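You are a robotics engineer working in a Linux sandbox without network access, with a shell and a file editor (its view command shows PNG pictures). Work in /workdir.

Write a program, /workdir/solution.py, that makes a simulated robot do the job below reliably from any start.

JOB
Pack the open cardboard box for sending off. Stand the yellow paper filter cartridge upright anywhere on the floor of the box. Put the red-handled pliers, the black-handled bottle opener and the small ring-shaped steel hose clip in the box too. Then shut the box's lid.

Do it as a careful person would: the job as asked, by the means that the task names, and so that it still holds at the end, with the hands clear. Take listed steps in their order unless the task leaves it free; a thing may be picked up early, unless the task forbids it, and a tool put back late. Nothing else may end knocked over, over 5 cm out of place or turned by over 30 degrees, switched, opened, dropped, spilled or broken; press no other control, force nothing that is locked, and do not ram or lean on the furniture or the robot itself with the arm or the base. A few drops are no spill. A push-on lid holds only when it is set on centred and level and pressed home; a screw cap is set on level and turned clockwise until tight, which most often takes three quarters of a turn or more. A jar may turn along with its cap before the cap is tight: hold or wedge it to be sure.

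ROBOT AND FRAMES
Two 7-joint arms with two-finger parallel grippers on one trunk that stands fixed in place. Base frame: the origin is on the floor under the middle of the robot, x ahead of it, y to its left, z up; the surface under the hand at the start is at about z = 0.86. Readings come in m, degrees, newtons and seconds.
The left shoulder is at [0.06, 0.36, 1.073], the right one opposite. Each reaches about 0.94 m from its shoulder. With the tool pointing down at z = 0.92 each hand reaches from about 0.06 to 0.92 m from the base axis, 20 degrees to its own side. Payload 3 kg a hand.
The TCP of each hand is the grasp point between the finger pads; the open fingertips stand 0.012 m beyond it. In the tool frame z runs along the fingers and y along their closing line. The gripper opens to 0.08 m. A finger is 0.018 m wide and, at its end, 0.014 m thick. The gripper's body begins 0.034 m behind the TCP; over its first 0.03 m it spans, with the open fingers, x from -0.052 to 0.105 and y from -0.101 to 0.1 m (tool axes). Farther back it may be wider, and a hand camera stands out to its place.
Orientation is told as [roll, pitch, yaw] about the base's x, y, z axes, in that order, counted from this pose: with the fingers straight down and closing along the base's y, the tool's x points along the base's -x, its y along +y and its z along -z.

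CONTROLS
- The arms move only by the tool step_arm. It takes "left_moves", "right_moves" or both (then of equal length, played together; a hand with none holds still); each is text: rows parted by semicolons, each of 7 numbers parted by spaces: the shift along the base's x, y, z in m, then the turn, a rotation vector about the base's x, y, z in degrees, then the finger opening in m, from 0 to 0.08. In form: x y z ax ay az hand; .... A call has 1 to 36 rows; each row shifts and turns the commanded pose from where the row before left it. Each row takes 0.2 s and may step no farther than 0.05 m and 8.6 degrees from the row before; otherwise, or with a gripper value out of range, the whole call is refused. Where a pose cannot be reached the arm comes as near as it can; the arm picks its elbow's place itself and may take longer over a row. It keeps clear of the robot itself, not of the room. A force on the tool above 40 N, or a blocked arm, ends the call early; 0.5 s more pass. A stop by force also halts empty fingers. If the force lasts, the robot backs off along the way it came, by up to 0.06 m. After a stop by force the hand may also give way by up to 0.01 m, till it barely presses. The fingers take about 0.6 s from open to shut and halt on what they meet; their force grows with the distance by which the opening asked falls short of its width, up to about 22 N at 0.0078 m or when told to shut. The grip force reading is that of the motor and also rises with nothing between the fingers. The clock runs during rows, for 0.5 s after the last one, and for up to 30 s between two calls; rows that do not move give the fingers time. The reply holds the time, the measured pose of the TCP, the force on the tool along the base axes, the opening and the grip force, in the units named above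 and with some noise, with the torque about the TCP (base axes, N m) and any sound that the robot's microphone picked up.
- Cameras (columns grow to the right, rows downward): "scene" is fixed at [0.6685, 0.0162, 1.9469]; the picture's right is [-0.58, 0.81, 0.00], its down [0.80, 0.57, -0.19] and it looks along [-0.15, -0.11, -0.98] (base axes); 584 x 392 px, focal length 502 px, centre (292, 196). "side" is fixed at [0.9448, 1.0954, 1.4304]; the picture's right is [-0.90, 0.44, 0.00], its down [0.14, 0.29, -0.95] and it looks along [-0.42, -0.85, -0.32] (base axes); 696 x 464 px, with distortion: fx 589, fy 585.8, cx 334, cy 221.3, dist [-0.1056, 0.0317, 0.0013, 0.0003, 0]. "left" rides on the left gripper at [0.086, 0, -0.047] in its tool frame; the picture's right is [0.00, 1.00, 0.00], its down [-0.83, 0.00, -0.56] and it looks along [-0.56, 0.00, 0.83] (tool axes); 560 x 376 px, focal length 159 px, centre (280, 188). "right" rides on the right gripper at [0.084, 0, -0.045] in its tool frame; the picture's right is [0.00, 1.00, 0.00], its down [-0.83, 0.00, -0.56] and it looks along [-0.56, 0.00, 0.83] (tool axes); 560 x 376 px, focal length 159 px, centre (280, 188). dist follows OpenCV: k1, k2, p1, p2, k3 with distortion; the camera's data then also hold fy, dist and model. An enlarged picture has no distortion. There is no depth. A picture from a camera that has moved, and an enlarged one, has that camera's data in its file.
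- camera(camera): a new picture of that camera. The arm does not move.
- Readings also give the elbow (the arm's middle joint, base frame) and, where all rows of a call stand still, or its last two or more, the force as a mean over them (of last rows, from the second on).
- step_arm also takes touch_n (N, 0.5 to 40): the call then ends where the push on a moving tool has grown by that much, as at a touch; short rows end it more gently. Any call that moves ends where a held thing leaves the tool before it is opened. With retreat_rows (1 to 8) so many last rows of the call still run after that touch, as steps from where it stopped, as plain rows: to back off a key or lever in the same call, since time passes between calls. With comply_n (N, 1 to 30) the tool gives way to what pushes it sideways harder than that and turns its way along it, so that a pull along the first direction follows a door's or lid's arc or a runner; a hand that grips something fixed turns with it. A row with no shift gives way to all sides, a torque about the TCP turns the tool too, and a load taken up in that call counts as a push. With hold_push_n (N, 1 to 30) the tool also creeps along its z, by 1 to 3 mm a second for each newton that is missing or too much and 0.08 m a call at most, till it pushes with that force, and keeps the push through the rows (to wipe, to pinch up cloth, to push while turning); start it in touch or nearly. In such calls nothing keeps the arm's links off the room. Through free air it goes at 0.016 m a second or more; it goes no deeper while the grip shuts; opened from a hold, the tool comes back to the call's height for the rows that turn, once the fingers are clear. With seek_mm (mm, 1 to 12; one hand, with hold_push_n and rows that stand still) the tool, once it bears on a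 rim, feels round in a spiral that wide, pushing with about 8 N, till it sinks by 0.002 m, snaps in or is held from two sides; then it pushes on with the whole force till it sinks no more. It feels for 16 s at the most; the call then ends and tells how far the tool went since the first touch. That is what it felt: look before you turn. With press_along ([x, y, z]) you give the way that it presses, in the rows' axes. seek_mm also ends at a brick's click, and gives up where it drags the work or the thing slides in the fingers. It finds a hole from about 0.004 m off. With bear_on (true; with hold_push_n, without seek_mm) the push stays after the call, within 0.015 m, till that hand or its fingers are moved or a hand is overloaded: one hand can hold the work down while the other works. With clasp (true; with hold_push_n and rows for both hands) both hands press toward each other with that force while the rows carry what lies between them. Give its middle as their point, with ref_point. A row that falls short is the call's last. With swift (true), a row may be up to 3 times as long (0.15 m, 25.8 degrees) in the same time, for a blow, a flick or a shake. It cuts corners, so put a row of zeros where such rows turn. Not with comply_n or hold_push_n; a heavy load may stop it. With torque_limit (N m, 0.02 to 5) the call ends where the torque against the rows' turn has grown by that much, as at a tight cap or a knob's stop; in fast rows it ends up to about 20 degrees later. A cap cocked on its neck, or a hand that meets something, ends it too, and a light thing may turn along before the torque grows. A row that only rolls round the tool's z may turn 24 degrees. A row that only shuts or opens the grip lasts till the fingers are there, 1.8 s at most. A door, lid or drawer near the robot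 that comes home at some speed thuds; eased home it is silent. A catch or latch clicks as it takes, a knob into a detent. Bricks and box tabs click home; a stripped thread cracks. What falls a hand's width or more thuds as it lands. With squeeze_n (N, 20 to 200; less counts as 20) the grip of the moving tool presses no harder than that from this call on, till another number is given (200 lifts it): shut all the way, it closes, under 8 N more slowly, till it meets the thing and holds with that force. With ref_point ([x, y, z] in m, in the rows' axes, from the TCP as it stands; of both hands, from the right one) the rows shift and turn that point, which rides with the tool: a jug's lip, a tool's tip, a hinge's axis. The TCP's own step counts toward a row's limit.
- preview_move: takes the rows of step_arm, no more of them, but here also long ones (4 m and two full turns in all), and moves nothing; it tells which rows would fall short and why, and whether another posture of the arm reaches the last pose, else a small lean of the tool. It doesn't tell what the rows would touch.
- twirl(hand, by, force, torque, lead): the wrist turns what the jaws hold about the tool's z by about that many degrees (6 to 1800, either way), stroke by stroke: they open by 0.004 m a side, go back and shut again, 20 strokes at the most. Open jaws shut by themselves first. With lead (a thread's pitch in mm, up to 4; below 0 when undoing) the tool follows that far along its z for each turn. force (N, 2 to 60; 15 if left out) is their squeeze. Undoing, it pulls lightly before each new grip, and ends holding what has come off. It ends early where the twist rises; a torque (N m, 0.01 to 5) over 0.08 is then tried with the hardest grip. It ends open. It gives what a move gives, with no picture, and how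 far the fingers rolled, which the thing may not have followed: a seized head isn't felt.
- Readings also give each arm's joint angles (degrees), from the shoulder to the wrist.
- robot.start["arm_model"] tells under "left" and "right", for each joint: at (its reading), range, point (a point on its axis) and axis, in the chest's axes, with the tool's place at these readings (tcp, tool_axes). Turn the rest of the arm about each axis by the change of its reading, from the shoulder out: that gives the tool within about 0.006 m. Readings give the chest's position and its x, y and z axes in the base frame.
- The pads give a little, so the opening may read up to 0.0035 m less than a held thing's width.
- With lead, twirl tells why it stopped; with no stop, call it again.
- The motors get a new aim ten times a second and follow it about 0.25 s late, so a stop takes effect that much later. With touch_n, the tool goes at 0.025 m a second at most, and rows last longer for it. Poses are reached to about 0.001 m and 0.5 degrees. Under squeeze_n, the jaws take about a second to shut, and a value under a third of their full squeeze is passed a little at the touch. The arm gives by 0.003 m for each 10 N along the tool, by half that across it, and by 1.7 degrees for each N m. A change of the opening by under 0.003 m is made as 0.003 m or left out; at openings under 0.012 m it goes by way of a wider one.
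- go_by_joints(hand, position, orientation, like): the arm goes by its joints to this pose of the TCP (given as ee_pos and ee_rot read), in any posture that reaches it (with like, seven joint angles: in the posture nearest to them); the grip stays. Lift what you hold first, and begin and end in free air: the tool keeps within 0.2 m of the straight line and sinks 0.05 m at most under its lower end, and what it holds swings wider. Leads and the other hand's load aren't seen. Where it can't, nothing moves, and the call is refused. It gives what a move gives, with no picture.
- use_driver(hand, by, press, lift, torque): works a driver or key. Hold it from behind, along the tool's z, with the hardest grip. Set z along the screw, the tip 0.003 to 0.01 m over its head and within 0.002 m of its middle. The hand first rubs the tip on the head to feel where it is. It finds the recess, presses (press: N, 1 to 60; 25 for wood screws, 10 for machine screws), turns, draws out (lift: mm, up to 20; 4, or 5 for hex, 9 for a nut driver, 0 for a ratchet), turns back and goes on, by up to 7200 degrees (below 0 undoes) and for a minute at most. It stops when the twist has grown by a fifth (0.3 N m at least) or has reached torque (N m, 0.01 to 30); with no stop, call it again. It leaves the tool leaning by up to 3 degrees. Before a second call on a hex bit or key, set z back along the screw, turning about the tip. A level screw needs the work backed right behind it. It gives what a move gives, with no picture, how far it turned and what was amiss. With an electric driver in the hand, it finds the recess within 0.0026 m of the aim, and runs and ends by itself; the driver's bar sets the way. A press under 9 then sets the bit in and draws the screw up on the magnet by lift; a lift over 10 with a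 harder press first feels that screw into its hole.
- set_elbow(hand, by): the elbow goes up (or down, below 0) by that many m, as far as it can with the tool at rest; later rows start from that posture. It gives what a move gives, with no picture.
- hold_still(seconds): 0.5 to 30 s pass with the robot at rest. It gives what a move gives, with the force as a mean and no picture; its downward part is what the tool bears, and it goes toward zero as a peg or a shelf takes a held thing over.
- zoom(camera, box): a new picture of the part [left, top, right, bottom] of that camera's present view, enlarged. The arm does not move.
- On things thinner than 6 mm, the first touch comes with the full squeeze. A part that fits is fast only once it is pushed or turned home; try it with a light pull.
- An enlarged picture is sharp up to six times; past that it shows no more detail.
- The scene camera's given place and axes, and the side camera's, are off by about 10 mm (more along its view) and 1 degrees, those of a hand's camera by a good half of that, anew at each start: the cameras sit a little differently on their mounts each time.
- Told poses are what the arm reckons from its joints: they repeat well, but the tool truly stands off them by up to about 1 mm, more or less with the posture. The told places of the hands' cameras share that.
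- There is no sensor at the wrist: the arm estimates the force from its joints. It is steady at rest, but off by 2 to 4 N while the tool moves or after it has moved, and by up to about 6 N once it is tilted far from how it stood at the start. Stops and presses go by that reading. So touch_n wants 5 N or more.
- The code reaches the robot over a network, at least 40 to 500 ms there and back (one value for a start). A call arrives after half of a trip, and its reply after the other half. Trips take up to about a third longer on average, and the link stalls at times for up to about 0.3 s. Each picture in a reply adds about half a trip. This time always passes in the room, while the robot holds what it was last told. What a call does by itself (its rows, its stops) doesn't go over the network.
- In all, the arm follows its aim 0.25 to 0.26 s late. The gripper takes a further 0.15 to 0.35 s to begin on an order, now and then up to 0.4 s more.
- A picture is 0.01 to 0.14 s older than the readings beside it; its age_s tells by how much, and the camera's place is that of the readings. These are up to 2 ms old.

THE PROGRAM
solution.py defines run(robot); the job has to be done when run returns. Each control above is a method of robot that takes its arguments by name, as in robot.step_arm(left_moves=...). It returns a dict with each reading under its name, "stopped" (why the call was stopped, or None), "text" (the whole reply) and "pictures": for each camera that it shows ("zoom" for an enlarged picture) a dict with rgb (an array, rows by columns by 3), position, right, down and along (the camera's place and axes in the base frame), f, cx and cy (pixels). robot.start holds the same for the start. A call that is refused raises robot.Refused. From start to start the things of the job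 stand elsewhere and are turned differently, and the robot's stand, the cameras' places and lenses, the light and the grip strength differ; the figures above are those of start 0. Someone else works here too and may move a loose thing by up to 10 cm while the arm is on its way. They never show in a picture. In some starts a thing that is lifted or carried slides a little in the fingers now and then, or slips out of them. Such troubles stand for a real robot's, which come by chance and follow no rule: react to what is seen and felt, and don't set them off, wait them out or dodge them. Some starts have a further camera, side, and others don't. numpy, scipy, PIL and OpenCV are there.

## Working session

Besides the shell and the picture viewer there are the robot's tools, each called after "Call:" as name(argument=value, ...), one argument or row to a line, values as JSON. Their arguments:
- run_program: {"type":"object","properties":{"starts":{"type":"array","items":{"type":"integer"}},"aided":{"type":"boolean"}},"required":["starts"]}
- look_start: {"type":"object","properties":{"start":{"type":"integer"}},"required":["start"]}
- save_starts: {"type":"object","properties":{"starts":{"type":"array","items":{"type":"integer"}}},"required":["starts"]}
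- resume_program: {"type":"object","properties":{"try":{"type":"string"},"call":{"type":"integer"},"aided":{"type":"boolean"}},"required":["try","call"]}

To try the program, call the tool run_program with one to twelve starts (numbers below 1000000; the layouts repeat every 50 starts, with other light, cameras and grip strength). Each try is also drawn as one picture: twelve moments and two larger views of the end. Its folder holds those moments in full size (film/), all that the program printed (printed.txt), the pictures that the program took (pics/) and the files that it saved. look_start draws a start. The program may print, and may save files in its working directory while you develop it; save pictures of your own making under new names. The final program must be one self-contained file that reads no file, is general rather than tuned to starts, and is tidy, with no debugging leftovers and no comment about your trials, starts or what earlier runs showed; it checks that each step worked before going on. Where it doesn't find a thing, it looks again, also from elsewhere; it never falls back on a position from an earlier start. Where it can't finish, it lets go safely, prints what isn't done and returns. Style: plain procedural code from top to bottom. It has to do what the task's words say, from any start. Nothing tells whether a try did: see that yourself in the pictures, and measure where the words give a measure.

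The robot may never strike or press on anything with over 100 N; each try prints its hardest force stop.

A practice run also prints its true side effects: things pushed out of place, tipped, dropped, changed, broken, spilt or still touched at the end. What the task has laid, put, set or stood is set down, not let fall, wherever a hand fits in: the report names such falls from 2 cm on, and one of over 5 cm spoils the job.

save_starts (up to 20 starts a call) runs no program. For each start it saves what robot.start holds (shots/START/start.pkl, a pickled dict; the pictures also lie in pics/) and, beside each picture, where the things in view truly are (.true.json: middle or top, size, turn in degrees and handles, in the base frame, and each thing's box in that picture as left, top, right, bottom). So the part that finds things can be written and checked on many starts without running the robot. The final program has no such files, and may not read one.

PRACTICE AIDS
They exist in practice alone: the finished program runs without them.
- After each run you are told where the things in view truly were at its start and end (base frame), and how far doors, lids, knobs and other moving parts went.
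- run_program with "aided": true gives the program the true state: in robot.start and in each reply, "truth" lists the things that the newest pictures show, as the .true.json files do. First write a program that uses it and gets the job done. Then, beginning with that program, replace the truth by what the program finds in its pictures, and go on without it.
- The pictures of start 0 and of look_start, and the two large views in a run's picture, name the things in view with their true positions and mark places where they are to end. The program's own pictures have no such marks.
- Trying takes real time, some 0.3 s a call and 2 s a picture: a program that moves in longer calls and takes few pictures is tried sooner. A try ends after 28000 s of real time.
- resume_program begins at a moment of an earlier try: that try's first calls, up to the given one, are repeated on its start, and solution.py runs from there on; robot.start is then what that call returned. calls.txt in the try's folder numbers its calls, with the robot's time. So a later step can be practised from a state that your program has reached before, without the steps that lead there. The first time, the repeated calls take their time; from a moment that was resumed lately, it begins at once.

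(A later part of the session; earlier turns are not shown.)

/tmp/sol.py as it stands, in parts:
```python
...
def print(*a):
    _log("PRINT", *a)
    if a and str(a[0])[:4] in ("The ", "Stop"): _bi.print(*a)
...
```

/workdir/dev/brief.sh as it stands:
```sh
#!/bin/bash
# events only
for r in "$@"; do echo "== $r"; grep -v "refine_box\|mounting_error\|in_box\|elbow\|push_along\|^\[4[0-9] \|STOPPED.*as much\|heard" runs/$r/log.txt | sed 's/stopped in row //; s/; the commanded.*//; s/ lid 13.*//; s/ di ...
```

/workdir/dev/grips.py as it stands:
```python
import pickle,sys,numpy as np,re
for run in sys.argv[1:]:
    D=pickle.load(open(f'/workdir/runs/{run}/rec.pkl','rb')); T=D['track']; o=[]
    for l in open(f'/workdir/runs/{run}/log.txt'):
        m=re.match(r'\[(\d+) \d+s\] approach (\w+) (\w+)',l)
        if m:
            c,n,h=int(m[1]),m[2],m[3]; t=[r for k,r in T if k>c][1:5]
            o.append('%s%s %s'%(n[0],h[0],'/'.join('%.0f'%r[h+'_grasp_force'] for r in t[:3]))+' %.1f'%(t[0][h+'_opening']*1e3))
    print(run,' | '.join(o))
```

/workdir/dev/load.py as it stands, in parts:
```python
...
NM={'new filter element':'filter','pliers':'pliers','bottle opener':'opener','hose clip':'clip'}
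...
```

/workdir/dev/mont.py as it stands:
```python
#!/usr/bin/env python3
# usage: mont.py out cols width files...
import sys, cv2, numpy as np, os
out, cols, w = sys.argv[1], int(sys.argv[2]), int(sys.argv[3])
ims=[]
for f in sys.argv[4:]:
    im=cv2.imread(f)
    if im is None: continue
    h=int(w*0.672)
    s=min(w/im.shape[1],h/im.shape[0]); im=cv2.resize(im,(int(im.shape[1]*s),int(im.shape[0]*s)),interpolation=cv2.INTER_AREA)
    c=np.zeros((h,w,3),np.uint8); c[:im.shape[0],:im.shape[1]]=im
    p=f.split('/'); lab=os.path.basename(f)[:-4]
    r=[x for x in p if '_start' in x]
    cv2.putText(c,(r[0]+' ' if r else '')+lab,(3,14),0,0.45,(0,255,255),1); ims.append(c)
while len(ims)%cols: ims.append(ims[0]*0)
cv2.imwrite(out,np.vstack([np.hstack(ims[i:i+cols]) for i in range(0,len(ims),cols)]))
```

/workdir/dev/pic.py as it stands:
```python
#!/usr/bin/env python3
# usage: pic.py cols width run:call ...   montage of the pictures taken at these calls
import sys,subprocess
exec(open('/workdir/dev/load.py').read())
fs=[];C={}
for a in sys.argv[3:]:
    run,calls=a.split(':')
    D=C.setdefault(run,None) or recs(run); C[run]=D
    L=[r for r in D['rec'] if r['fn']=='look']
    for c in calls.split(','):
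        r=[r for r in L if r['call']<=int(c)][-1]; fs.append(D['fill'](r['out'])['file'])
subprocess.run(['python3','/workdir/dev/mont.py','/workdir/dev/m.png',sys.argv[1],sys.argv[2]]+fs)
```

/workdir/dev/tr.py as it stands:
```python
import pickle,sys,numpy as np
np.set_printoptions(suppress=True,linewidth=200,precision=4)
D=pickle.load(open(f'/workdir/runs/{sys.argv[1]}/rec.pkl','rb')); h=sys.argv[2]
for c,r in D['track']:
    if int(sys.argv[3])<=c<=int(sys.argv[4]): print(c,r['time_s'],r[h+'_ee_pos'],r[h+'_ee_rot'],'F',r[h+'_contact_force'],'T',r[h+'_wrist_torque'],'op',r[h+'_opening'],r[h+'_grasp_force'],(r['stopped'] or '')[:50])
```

```bash
cd /workdir; dev/brief.sh 015_start{12,13,14,15,16,17} | grep -v "close_look\|approach\|release\|on_bench"; python3 dev/grips.py 015_start{7,12,13,14,15,16,17,18}
```

```text
== 015_start12
[171 288s]   held opener off [4 0 0] yaw -0 tilt 3 op 0.0195 F 44.9 z 0.947
[173 296s]   held opener off [ 4 -1  0] yaw -1 tilt 9 op 0.0195 F 45.2 z 1.039
[175 298s]   held opener off [4 0 0] yaw -1 tilt 9 op 0.0195 F 45.5 z 0.996
[178 300s]   held opener off [ 4 -1 -1] yaw -1 tilt 8 op 0.0195 F 44.7 z 0.967
[180 303s]   held opener off [ 4 -1 -1] yaw -0 tilt 8 op 0.0195 F 45.6 z 0.907
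[182 305s]   held opener off [ 4 -1 -1] yaw -0 tilt 8 op 0.0195 F 44.5 z 0.896
[306 522s] PRINT The box is packed and shut.
[308 528s] END f[63 23 25]/-51/t0 p[ 1 -8  8]/-32/t1 o[-38 -32  14]/-20/t37 c[-25  13  20]/121/t3 lid -0.0 flap 100.0 front 0
== 015_start13
[352 619s] PRINT the clip went into the box and is nowhere on the bench, so it must lie covered
[403 730s] PRINT The box is packed and shut.
[405 735s] END f[-63  22  25]/-173/t0 p[ 0 -9  8]/-149/t1 o[ 44 -26  14]/-157/t19 c[ 44 -39  17]/-134/t46 lid -0.0 flap 100.0
== 015_start14
[99 163s] STOPPED 5 (left hand): the held thing left the tool
[99 163s]   held pliers off [  0  -5 -67] yaw 4 tilt 3 op 0.0394 F 0.0 z 0.946
[99 163s] PRINT the pliers slipped out of the fingers
[278 438s] PRINT The box is packed and shut.
[281 443s] END f[-62  21  25]/-149/t0 p[  3 -10   8]/-149/t1 o[ 38 -29  16]/-155/t35 c[27 14 20]/-52/t2 lid -0.0 flap 100.0 f
== 015_start15
[141 264s] STOPPED 4 (left hand): the held thing left the tool
[141 264s]   held opener off [ 10   2 -69] yaw -8 tilt 0 op 0.0113 F 0.2 z 0.947
[141 264s] PRINT the opener slipped out of the fingers
[159 300s]   held opener off [4 0 1] yaw -0 tilt 6 op 0.02 F 29.7 z 0.998
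[250 456s] PRINT The box is packed and shut.
[252 460s] END f[64 21 25]/-151/t0 p[ 2 -8  8]/-29/t1 o[-41 -29  13]/-21/t36 c[-24  16  14]/-52/t30 lid -0.0 flap 100.0 front
== 015_start16
[124 208s] STOPPED 8 (right hand): the held thing left the tool
[124 208s]   held pliers off [-18 -68 -86] yaw 3 tilt 179 op 0.0384 F 0.1 z 0.964
[124 208s] PRINT the pliers slipped out of the fingers
[138 225s]   held pliers off [ 2 15  0] yaw 0 tilt 179 op 0.0484 F 33.7 z 0.947
[140 231s]   held pliers off [ 1 15 -1] yaw -0 tilt 174 op 0.0484 F 33.8 z 0.997
[143 233s]   held pliers off [ 1 15 -1] yaw -0 tilt 174 op 0.0484 F 33.7 z 0.966
[145 237s]   held pliers off [ 1 15  0] yaw -0 tilt 174 op 0.0484 F 33.1 z 0.908
[147 239s] STOPPED 5 (right hand): the force on the tool passed its limit at 40 N (the readings are from after the stop)
[147 239s]   held pliers off [ 1 16  0] yaw -0 tilt 175 op 0.0484 F 33.5 z 0.896
[289 465s] PRINT The box is packed and shut.
[291 469s] END f[60 21 25]/-133/t0 p[6 5 8]/-31/t179 o[-39 -31  14]/-22/t38 c[-28  14  19]/65/t3 lid -0.0 flap 100.0 front -0
== 015_start17
[246 397s] PRINT The box is packed and shut.
[249 401s] END f[-63  22  25]/-10/t0 p[ 0 -7  8]/-148/t1 o[ 40 -26  14]/-158/t21 c[ 42 -15  27]/-26/t5 lid -0.0 flap 100.0 fr
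015_start7 fr 21/20/22 43.8 | pl 21/21/21 48.3 | pr 21/21/21 48.4 | ol 21/21/21 19.5 | or 21/21/21 19.6 | cl 20/0/0 40.2
015_start12 fr 45/45/44 42.9 | pl 45/45/45 48.0 | ol 45/45/45 18.9 | or 45/45/45 19.8 | cl 42/42/42 40.6 | cr 43/44/43 40.6
015_start13 fr 33/33/33 43.2 | pr 34/34/34 48.3 | pr 34/34/34 48.3 | ol 34/34/34 19.2 | or 34/34/33 19.2 | cr 31/31/31 39.4
015_start14 fr 40/39/40 43.7 | pl 40/0/0 48.3 | pl 40/40/40 48.1 | pr 40/39/40 48.1 | or 40/40/40 19.2 | cr 40/40/40 39.4
015_start15 fl 29/29/28 43.0 | pl 30/30/30 48.2 | ol 30/30/0 19.3 | or 30/30/30 20.0 | cr 30/30/30 39.2
015_start16 fr 34/34/34 43.7 | pl 34/34/34 48.2 | pr 34/34/0 48.4 | pr 34/34/34 48.4 | ol 34/34/34 19.2 | or 34/34/34 19.2 | cr 34/34/34 41.0
015_start17 fr 32/33/33 42.9 | pr 32/34/32 48.3 | ol 33/33/33 19.2 | or 33/33/33 19.2 | cr 30/30/30 40.8
015_start18 fr 31/31/31 43.2 | pl 30/31/30 48.3 | ol 31/31/31 19.8 | cl 30/31/30 40.6 | cl 30/31/30 39.0 | cl 30/30/30 40.6 | cr 31/31/31 39.4
```

```bash
cd /workdir; python3 dev/pic.py 3 600 015_start7:211,221,226 015_start18:158,161,180; grep -A14 "^\[161 " runs/015_start18/log.txt | cut -c1-200; python3 dev/tr.py 015_start18 left 150 180
```

```text
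[161 324s] close_look clip 0.36 err [-1.2  2.7] 16 tilt 0
[161 324s] approach clip left direct False cost 5.6 lean 28 open 0.079
[177 351s] release f[-61  21  25]/-116/t0 p[ 5 -7  8]/-147/t1 o[ 33 -34  15]/-164/t25 lid 149.7 flap 59.0 front 0.0
[180 359s] close_look clip 0.87 err [ 0.5 -0.4] 2 tilt 0
[183 366s] close_look clip 0.87 err [ 0.7 -0.5] 10 tilt 0
[186 371s] close_look clip 0.76 err [ 0.6 -0.5] -1 tilt 0
[186 371s] approach clip left direct True cost 2.8 lean 28 open 0.079
[191 380s] PRINT there is no room for the clip in the box
[202 394s] release f[-61  21  25]/-116/t0 p[ 5 -7  8]/-147/t1 o[ 33 -34  15]/-164/t25 lid 149.7 flap 59.0 front 0.0
[205 399s] close_look clip 0.89 err [-0.3 -0.5] 6 tilt 0
[208 403s] close_look clip 0.80 err [-0.7 -0.5] 17 tilt 0
[208 403s] approach clip left direct True cost 2.8 lean 28 open 0.079
[218 425s] refine_box box 0.946 lid 129.7 flap 57 err [-0.6  2.4] 0.8 true lid 149.7 flap 59.0 front 0.0 at 0.596 -0.165 31.0
[218 425s] PRINT there is no room for the clip in the box
[231 449s] release f[-61  21  25]/-116/t0 p[ 5 -7  8]/-147/t1 o[ 33 -34  15]/-164/t25 lid 149.7 flap 59.0 front 0.0
[236 466s] close_look clip 0.84 err [ 0.5 -1.5] 6 tilt 0
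150 310.0 [0.5492, 0.0697, 1.2698] [0.0, 0.1, 0.1] F [0.2, 0.3, -1.0] T [0.11, 0.08, 0.08] op 0.08 0.1 
157 316.5 [0.5395, 0.1021, 1.0054] [0.2, -28.2, -50.9] F [-0.2, 1.6, -0.1] T [-0.2, -0.07, 0.17] op 0.08 0.2 
160 324.0 [0.5697, 0.0653, 0.9138] [0.1, -27.9, -57.4] F [-0.1, 1.2, 0.1] T [-0.05, -0.05, 0.04] op 0.08 0.0 
163 328.8 [0.5801, 0.05, 0.8773] [0.1, -27.9, -57.4] F [0.3, 1.2, 0.3] T [0.03, 0.03, -0.02] op 0.08 0.1 
164 330.9 [0.5801, 0.0501, 0.8775] [0.1, -27.9, -57.4] F [0.3, 1.3, 0.3] T [0.01, 0.04, 0.0] op 0.0406 30.2 
166 334.1 [0.5396, 0.1022, 1.005] [0.1, -28.5, -51.1] F [-0.4, 1.5, -0.3] T [0.0, -0.22, -0.01] op 0.0406 30.6 
168 340.0 [0.5091, 0.2402, 0.9476] [-0.1, -27.5, -60.0] F [0.0, 1.2, 0.6] T [0.04, -0.04, 0.02] op 0.0406 29.8 
170 341.4 [0.5107, 0.2399, 0.9477] [-0.1, -28.1, -60.0] F [-0.4, 1.0, 0.6] T [0.05, -0.07, 0.07] op 0.0406 30.1 
172 345.1 [0.5096, 0.2398, 0.8897] [0.0, -28.1, -60.0] F [0.9, 1.3, -0.1] T [-0.07, 0.01, 0.02] op 0.0406 30.5 
174 347.4 [0.5096, 0.24, 0.8772] [0.0, -28.1, -60.0] F [-1.2, 0.4, -0.4] T [-0.05, -0.16, 0.15] op 0.0406 30.5 
175 348.9 [0.5097, 0.2398, 0.8772] [-0.1, -28.1, -60.0] F [-1.1, 0.6, -0.2] T [-0.06, -0.15, 0.15] op 0.0467 0.0 
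177 351.2 [0.511, 0.2404, 0.9476] [-0.1, -28.0, -60.0] F [-0.1, 1.3, -0.7] T [-0.17, -0.02, 0.01] op 0.0467 0.0 
179 358.6 [0.5331, 0.2147, 0.9443] [0.4, 28.0, -47.7] F [1.0, -0.5, -0.1] T [0.01, 0.12, 0.11] op 0.0787 0.0 
```

View /workdir/dev/m.png

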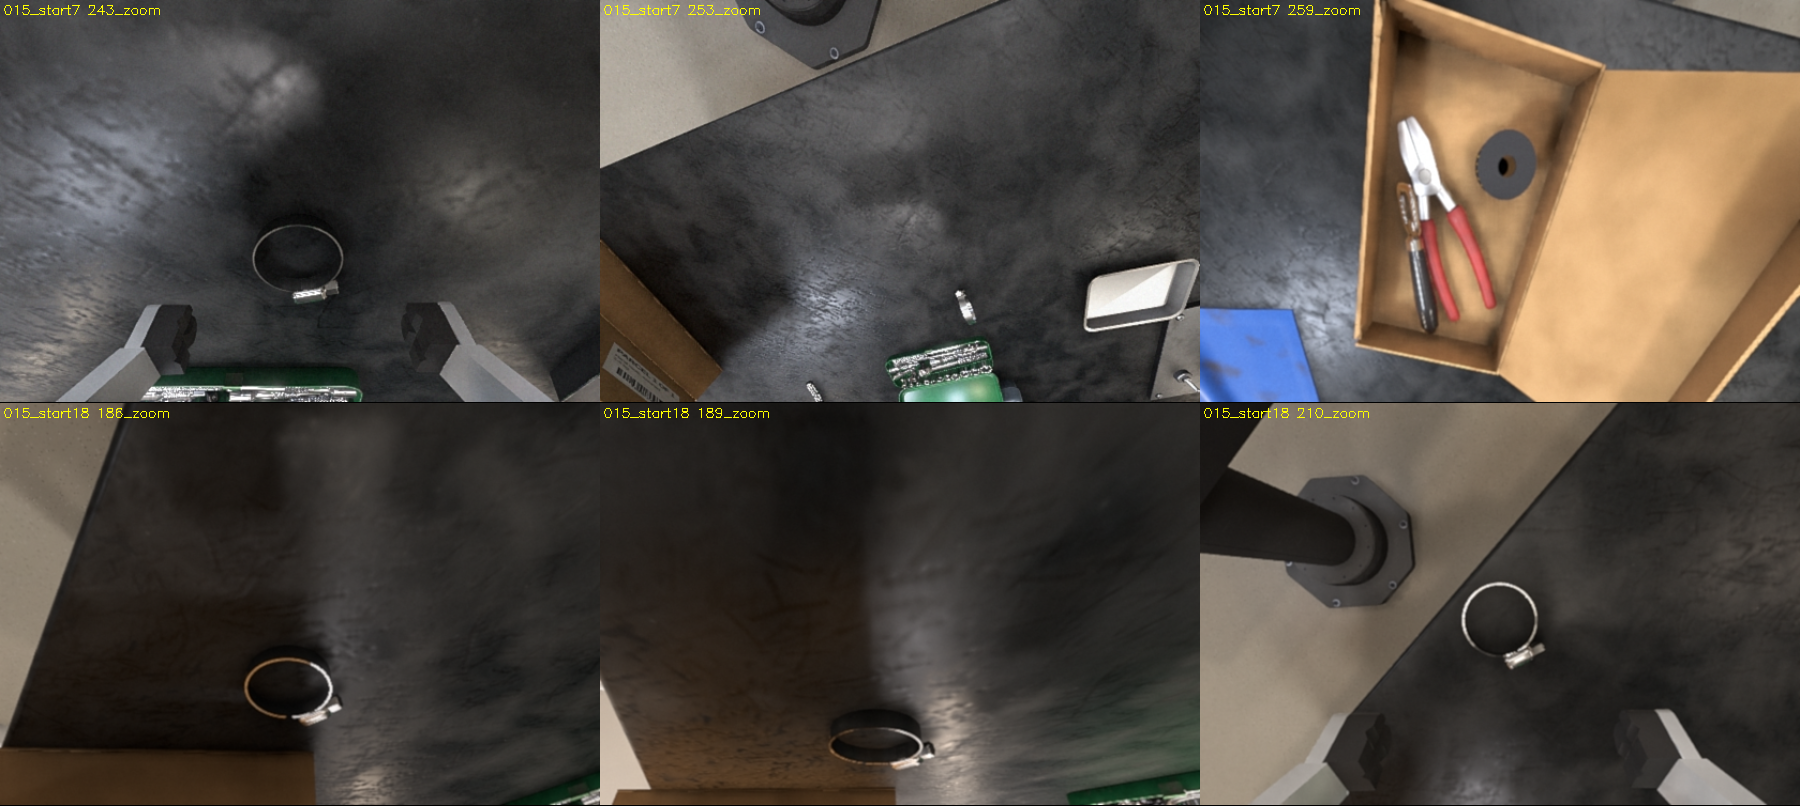

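```bash
cd /workdir; cat > dev/t_bump.py <<'E'
exec(open('/workdir/dev/load.py').read())
D=pickle.load(open(f'/workdir/runs/{sys.argv[1]}/rec.pkl','rb')); h=sys.argv[2]
for c,r in D['track']:
    if int(sys.argv[3])<=c<=int(sys.argv[4]):
        T={NM.get(t['name'],t['name'])+(' floor' if 'top' in t else ''):t for t in r.get('truth') or []}
        f=T.get('cardboard box floor'); l=T.get('cardboard box lid')
        print(c,r['time_s'],r[h+'_ee_pos'],r[h+'_ee_rot'],'elbow',r[h+'_elbow'],f and (f['top'],f['yaw']),l and (l['now'],l['centre']))
E
python3 dev/t_bump.py 015_start18 left 141 180; ls runs/015_start18/film; sed -n 150,160p runs/015_start18/calls.txt
```

```text
141 281.1 [0.6364, -0.1124, 0.9661] [-5.9, 0.1, -127.7] elbow [0.3012, 0.1969, 1.2221] ([0.587, -0.125, 0.862], 36.0) (131.5, [0.517, -0.03, 0.976])
143 288.7 [0.3987, 0.5603, 1.2503] [0.0, 0.2, -0.2] elbow [-0.026, 0.3491, 1.3879] ([0.587, -0.125, 0.862], 36.0) (131.5, [0.517, -0.03, 0.976])
145 293.6 [0.3986, 0.5595, 1.2499] [0.0, 0.1, -0.2] elbow [-0.026, 0.3491, 1.3879] ([0.587, -0.125, 0.862], 36.0) (131.5, [0.517, -0.03, 0.976])
148 305.1 [0.3985, 0.5598, 1.2497] [0.0, 0.1, -0.2] elbow [-0.026, 0.3491, 1.3879] ([0.587, -0.125, 0.862], 36.0) (131.5, [0.517, -0.03, 0.976])
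150 310.0 [0.5492, 0.0697, 1.2698] [0.0, 0.1, 0.1] elbow [0.15, 0.3151, 1.3843] ([0.587, -0.125, 0.862], 36.0) (131.5, [0.517, -0.03, 0.976])
157 316.5 [0.5395, 0.1021, 1.0054] [0.2, -28.2, -50.9] elbow [0.1139, 0.322, 1.393] ([0.587, -0.125, 0.862], 36.0) (131.5, [0.517, -0.03, 0.976])
160 324.0 [0.5697, 0.0653, 0.9138] [0.1, -27.9, -57.4] elbow [0.2119, 0.3009, 1.3561] ([0.596, -0.165, 0.862], 31.0) (149.7, [0.528, -0.052, 0.959])
163 328.8 [0.5801, 0.05, 0.8773] [0.1, -27.9, -57.4] elbow [0.245, 0.291, 1.333] ([0.596, -0.165, 0.862], 31.0) (149.7, [0.528, -0.052, 0.959])
164 330.9 [0.5801, 0.0501, 0.8775] [0.1, -27.9, -57.4] elbow [0.245, 0.291, 1.333] ([0.596, -0.165, 0.862], 31.0) (149.7, [0.528, -0.052, 0.959])
166 334.1 [0.5396, 0.1022, 1.005] [0.1, -28.5, -51.1] elbow [0.1142, 0.322, 1.3929] ([0.596, -0.165, 0.862], 31.0) (149.7, [0.528, -0.052, 0.959])
168 340.0 [0.5091, 0.2402, 0.9476] [-0.1, -27.5, -60.0] elbow [0.103, 0.3429, 1.396] ([0.596, -0.165, 0.862], 31.0) (149.7, [0.528, -0.052, 0.959])
170 341.4 [0.5107, 0.2399, 0.9477] [-0.1, -28.1, -60.0] elbow [0.1052, 0.3431, 1.3959] ([0.596, -0.165, 0.862], 31.0) (149.7, [0.528, -0.052, 0.959])
172 345.1 [0.5096, 0.2398, 0.8897] [0.0, -28.1, -60.0] elbow [0.156, 0.3348, 1.384] ([0.596, -0.165, 0.862], 31.0) (149.7, [0.528, -0.052, 0.959])
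174 347.4 [0.5096, 0.24, 0.8772] [0.0, -28.1, -60.0] elbow [0.1679, 0.333, 1.3801] ([0.596, -0.165, 0.862], 31.0) (149.7, [0.528, -0.052, 0.959])
175 348.9 [0.5097, 0.2398, 0.8772] [-0.1, -28.1, -60.0] elbow [0.1679, 0.333, 1.3801] ([0.596, -0.165, 0.862], 31.0) (149.7, [0.528, -0.052, 0.959])
177 351.2 [0.511, 0.2404, 0.9476] [-0.1, -28.0, -60.0] elbow [0.105, 0.3439, 1.396] ([0.596, -0.165, 0.862], 31.0) (149.7, [0.528, -0.052, 0.959])
179 358.6 [0.5331, 0.2147, 0.9443] [0.4, 28.0, -47.7] elbow [0.215, 0.3181, 1.3579] ([0.596, -0.165, 0.862], 31.0) (149.7, [0.528, -0.052, 0.959])
00_0s.png
01_22s.png
02_49s.png
03_101s.png
04_147s.png
05_189s.png
06_226s.png
07_281s.png
08_356s.png
09_446s.png
10_522s.png
11_620s.png
150 310.0 s step_arm
151 310.5 s camera
152 311.1 s zoom
153 311.6 s zoom
154 312.2 s zoom
155 312.7 s zoom
156 313.6 s preview_move
157 316.5 s step_arm
158 316.9 s zoom
159 318.9 s preview_move
160 324.0 s step_arm
```

View /workdir/runs/015_start18/film.png

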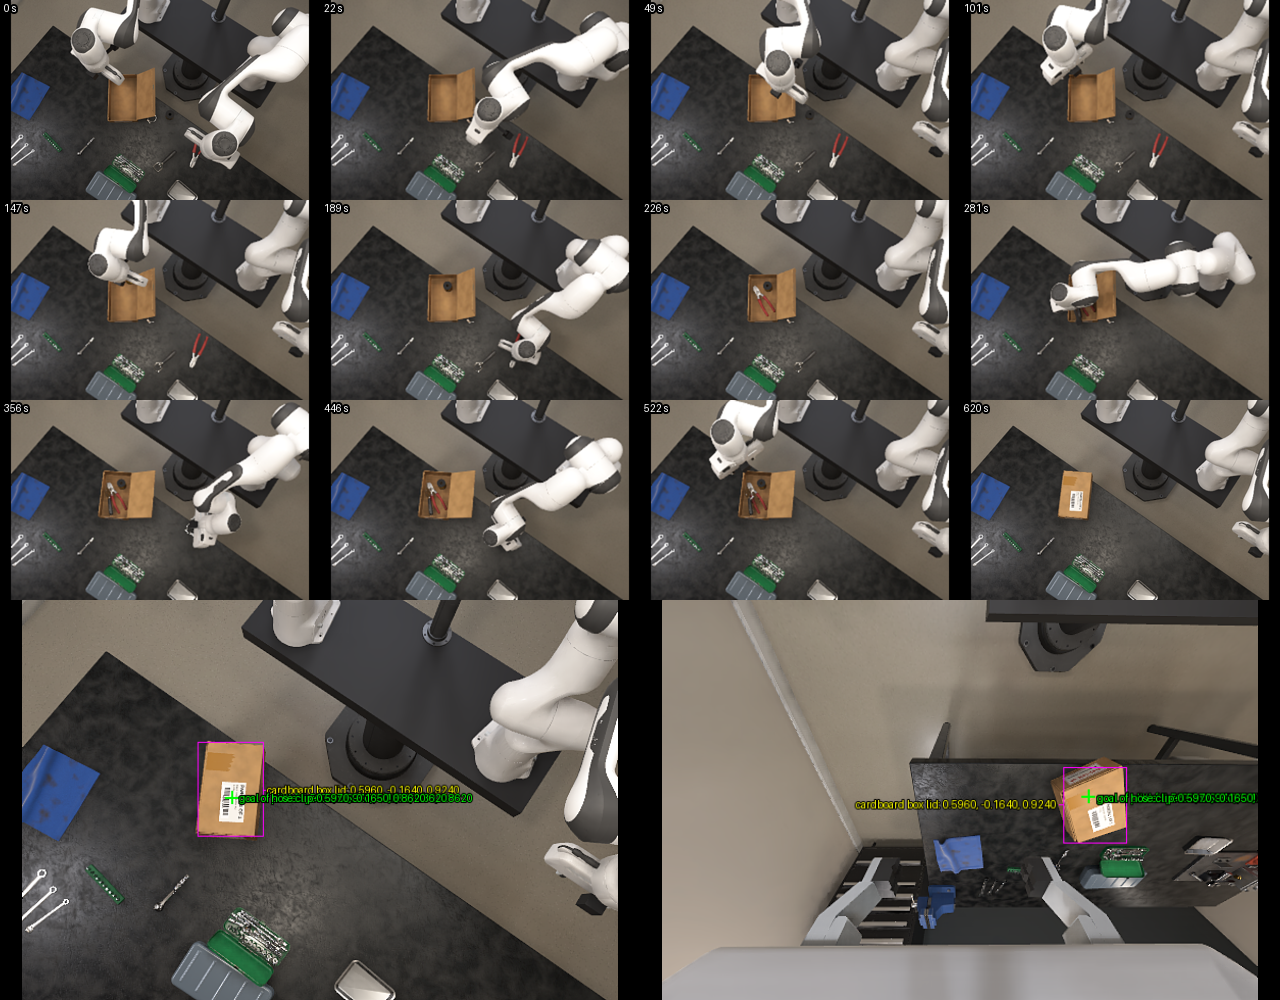

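```bash
cd /workdir; python3 dev/t_rim.py 015_start{7,12,13,14,15,16,17,18} | grep plie; python3 dev/tr.py 015_start16 right 143 150; grep -h "lid 13[0-9].* true lid 130" runs/015_start16/log.txt | head -8 | cut -c1-150;  grep "slipped" runs/015_start7/log.txt
```

```text
start7 128 plie r [  6.8 -11.8  34.4] yaw 31 [5.1 3. ] front [ 3.9  9.5 15.1] back [ 4.1  2.6  3.9 30.  30. ] F [ 0.3 -0.6 -0.2]  lid 130.1
start12 106 plie l [  2.3 -12.   35. ] yaw -30 [ 5.8 -3.3] front [ 3.5  9.  14.6] back [ 5.6  4.1  4.9 30.  23.2] F [-1.2  1.  -0.6]  lid 130.2
start13 135 plie r [ -0.8 -11.9  34.5] yaw 31 [5.2 3.3] front [ 3.6  9.2 14.7] back [ 4.7  3.1  4.4 30.  30. ] F [-0.5 -0.2 -1.1]  lid 130.2
start14 155 plie r [  1.3 -12.6  34.1] yaw -149 [5.3 3.1] front [ 3.2  8.8 14.4] back [ 5.   3.5  4.3 30.  21.5] F [-2.  -0.   0.4]  lid 130.1
start15 111 plie l [  3.9 -13.   34.6] yaw 151 [ 5.8 -3.1] front [ 3.5  9.1 14.7] back [ 5.7  4.3  5.6 30.  30. ] F [0.1 0.9 0.4]  lid 130.3
start16 147 plie r [ -0.8 -11.   34.4] yaw 149 [ 4.7 -2.7] front [ 4.5 10.3 15.9] back [ 2.7  1.3  3.1 30.  30. ] F [-0.4  0.9  0. ] tool passe lid 130.4
start17 103 plie r [ -2.1 -11.8  34.9] yaw -151 [5.9 3.4] front [ 3.3  8.9 14.5] back [ 4.9  3.5  4.3 30.  24.3] F [ 0.8  0.6 -3.2]  lid 130.2
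start18 105 plie l [  3.5 -10.   34.6] yaw -148 [5.4 2.9] front [ 3.6  9.2 14.8] back [ 3.7  2.2  3.4 30.  19.8] F [ 1.3 -0.8  1.8]  lid 130.4
143 233.3 [0.5841, -0.3311, 0.9661] [-6.3, 0.0, 61.1] F [1.7, -1.4, -2.2] T [0.17, 0.15, 0.04] op 0.0484 33.7 
145 236.6 [0.5833, -0.3307, 0.9085] [-6.2, 0.0, 61.1] F [0.5, -1.1, -0.8] T [0.06, -0.09, -0.12] op 0.0484 33.1 
147 239.2 [0.583, -0.3306, 0.8964] [-5.4, -0.1, 61.5] F [1.4, -0.7, -0.8] T [0.16, 0.13, -0.06] op 0.0484 33.5 stopped in row 5 (right hand): the force on the to
148 240.6 [0.5831, -0.3306, 0.8968] [-5.4, -0.2, 61.5] F [2.0, -0.8, 0.9] T [0.24, 0.2, -0.01] op 0.0545 0.2 
150 242.6 [0.5838, -0.3313, 0.9661] [-6.1, 0.2, 61.1] F [1.1, -0.4, 1.9] T [0.11, -0.02, 0.0] op 0.0545 0.1 
[46 50s] refine_box box 0.935 lid 131.1 flap 63 err [-0.3  1.9] 0.6 true lid 130.1 flap 59.0 front 0.0 at 0.594 -0.331 -88.0
[52 90s] refine_box box 0.965 lid 132.2 flap 63 err [-0.8  0.2] 0.1 true lid 130.1 flap 59.0 front 0.0 at 0.594 -0.331 -88.0
[66 125s] refine_box box 0.975 lid 132.2 flap 63 err [-1.4  1. ] 0.1 true lid 130.1 flap 59.0 front 0.0 at 0.594 -0.331 -88.0
[78 138s] refine_box box 0.971 lid 132.2 flap 63 err [-0.7  0.6] 0.2 true lid 130.1 flap 59.0 front -0.0 at 0.594 -0.331 -88.0
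[141 231s] refine_box box 0.966 lid 132.2 flap 63 err [-1.   1.2] -0.1 true lid 130.1 flap 59.0 front -0.0 at 0.594 -0.331 -88.0
[153 246s] refine_box box 0.965 lid 132.2 flap 63 err [-0.7  0.6] 0.1 true lid 130.6 flap 59.0 front 0.0 at 0.594 -0.331 -88.0
[201 323s] refine_box box 0.957 lid 132.2 flap 63 err [-0.8  1.2] 0.3 true lid 130.6 flap 59.0 front 0.0 at 0.594 -0.331 -88.0
[213 338s] refine_box box 0.963 lid 132.2 flap 63 err [-0.6  0.7] 0.3 true lid 130.6 flap 59.0 front -0.0 at 0.594 -0.331 -88.0
[67 126s] PRINT the filter slipped out of the fingers
[216 357s] PRINT the clip slipped out of the fingers
```

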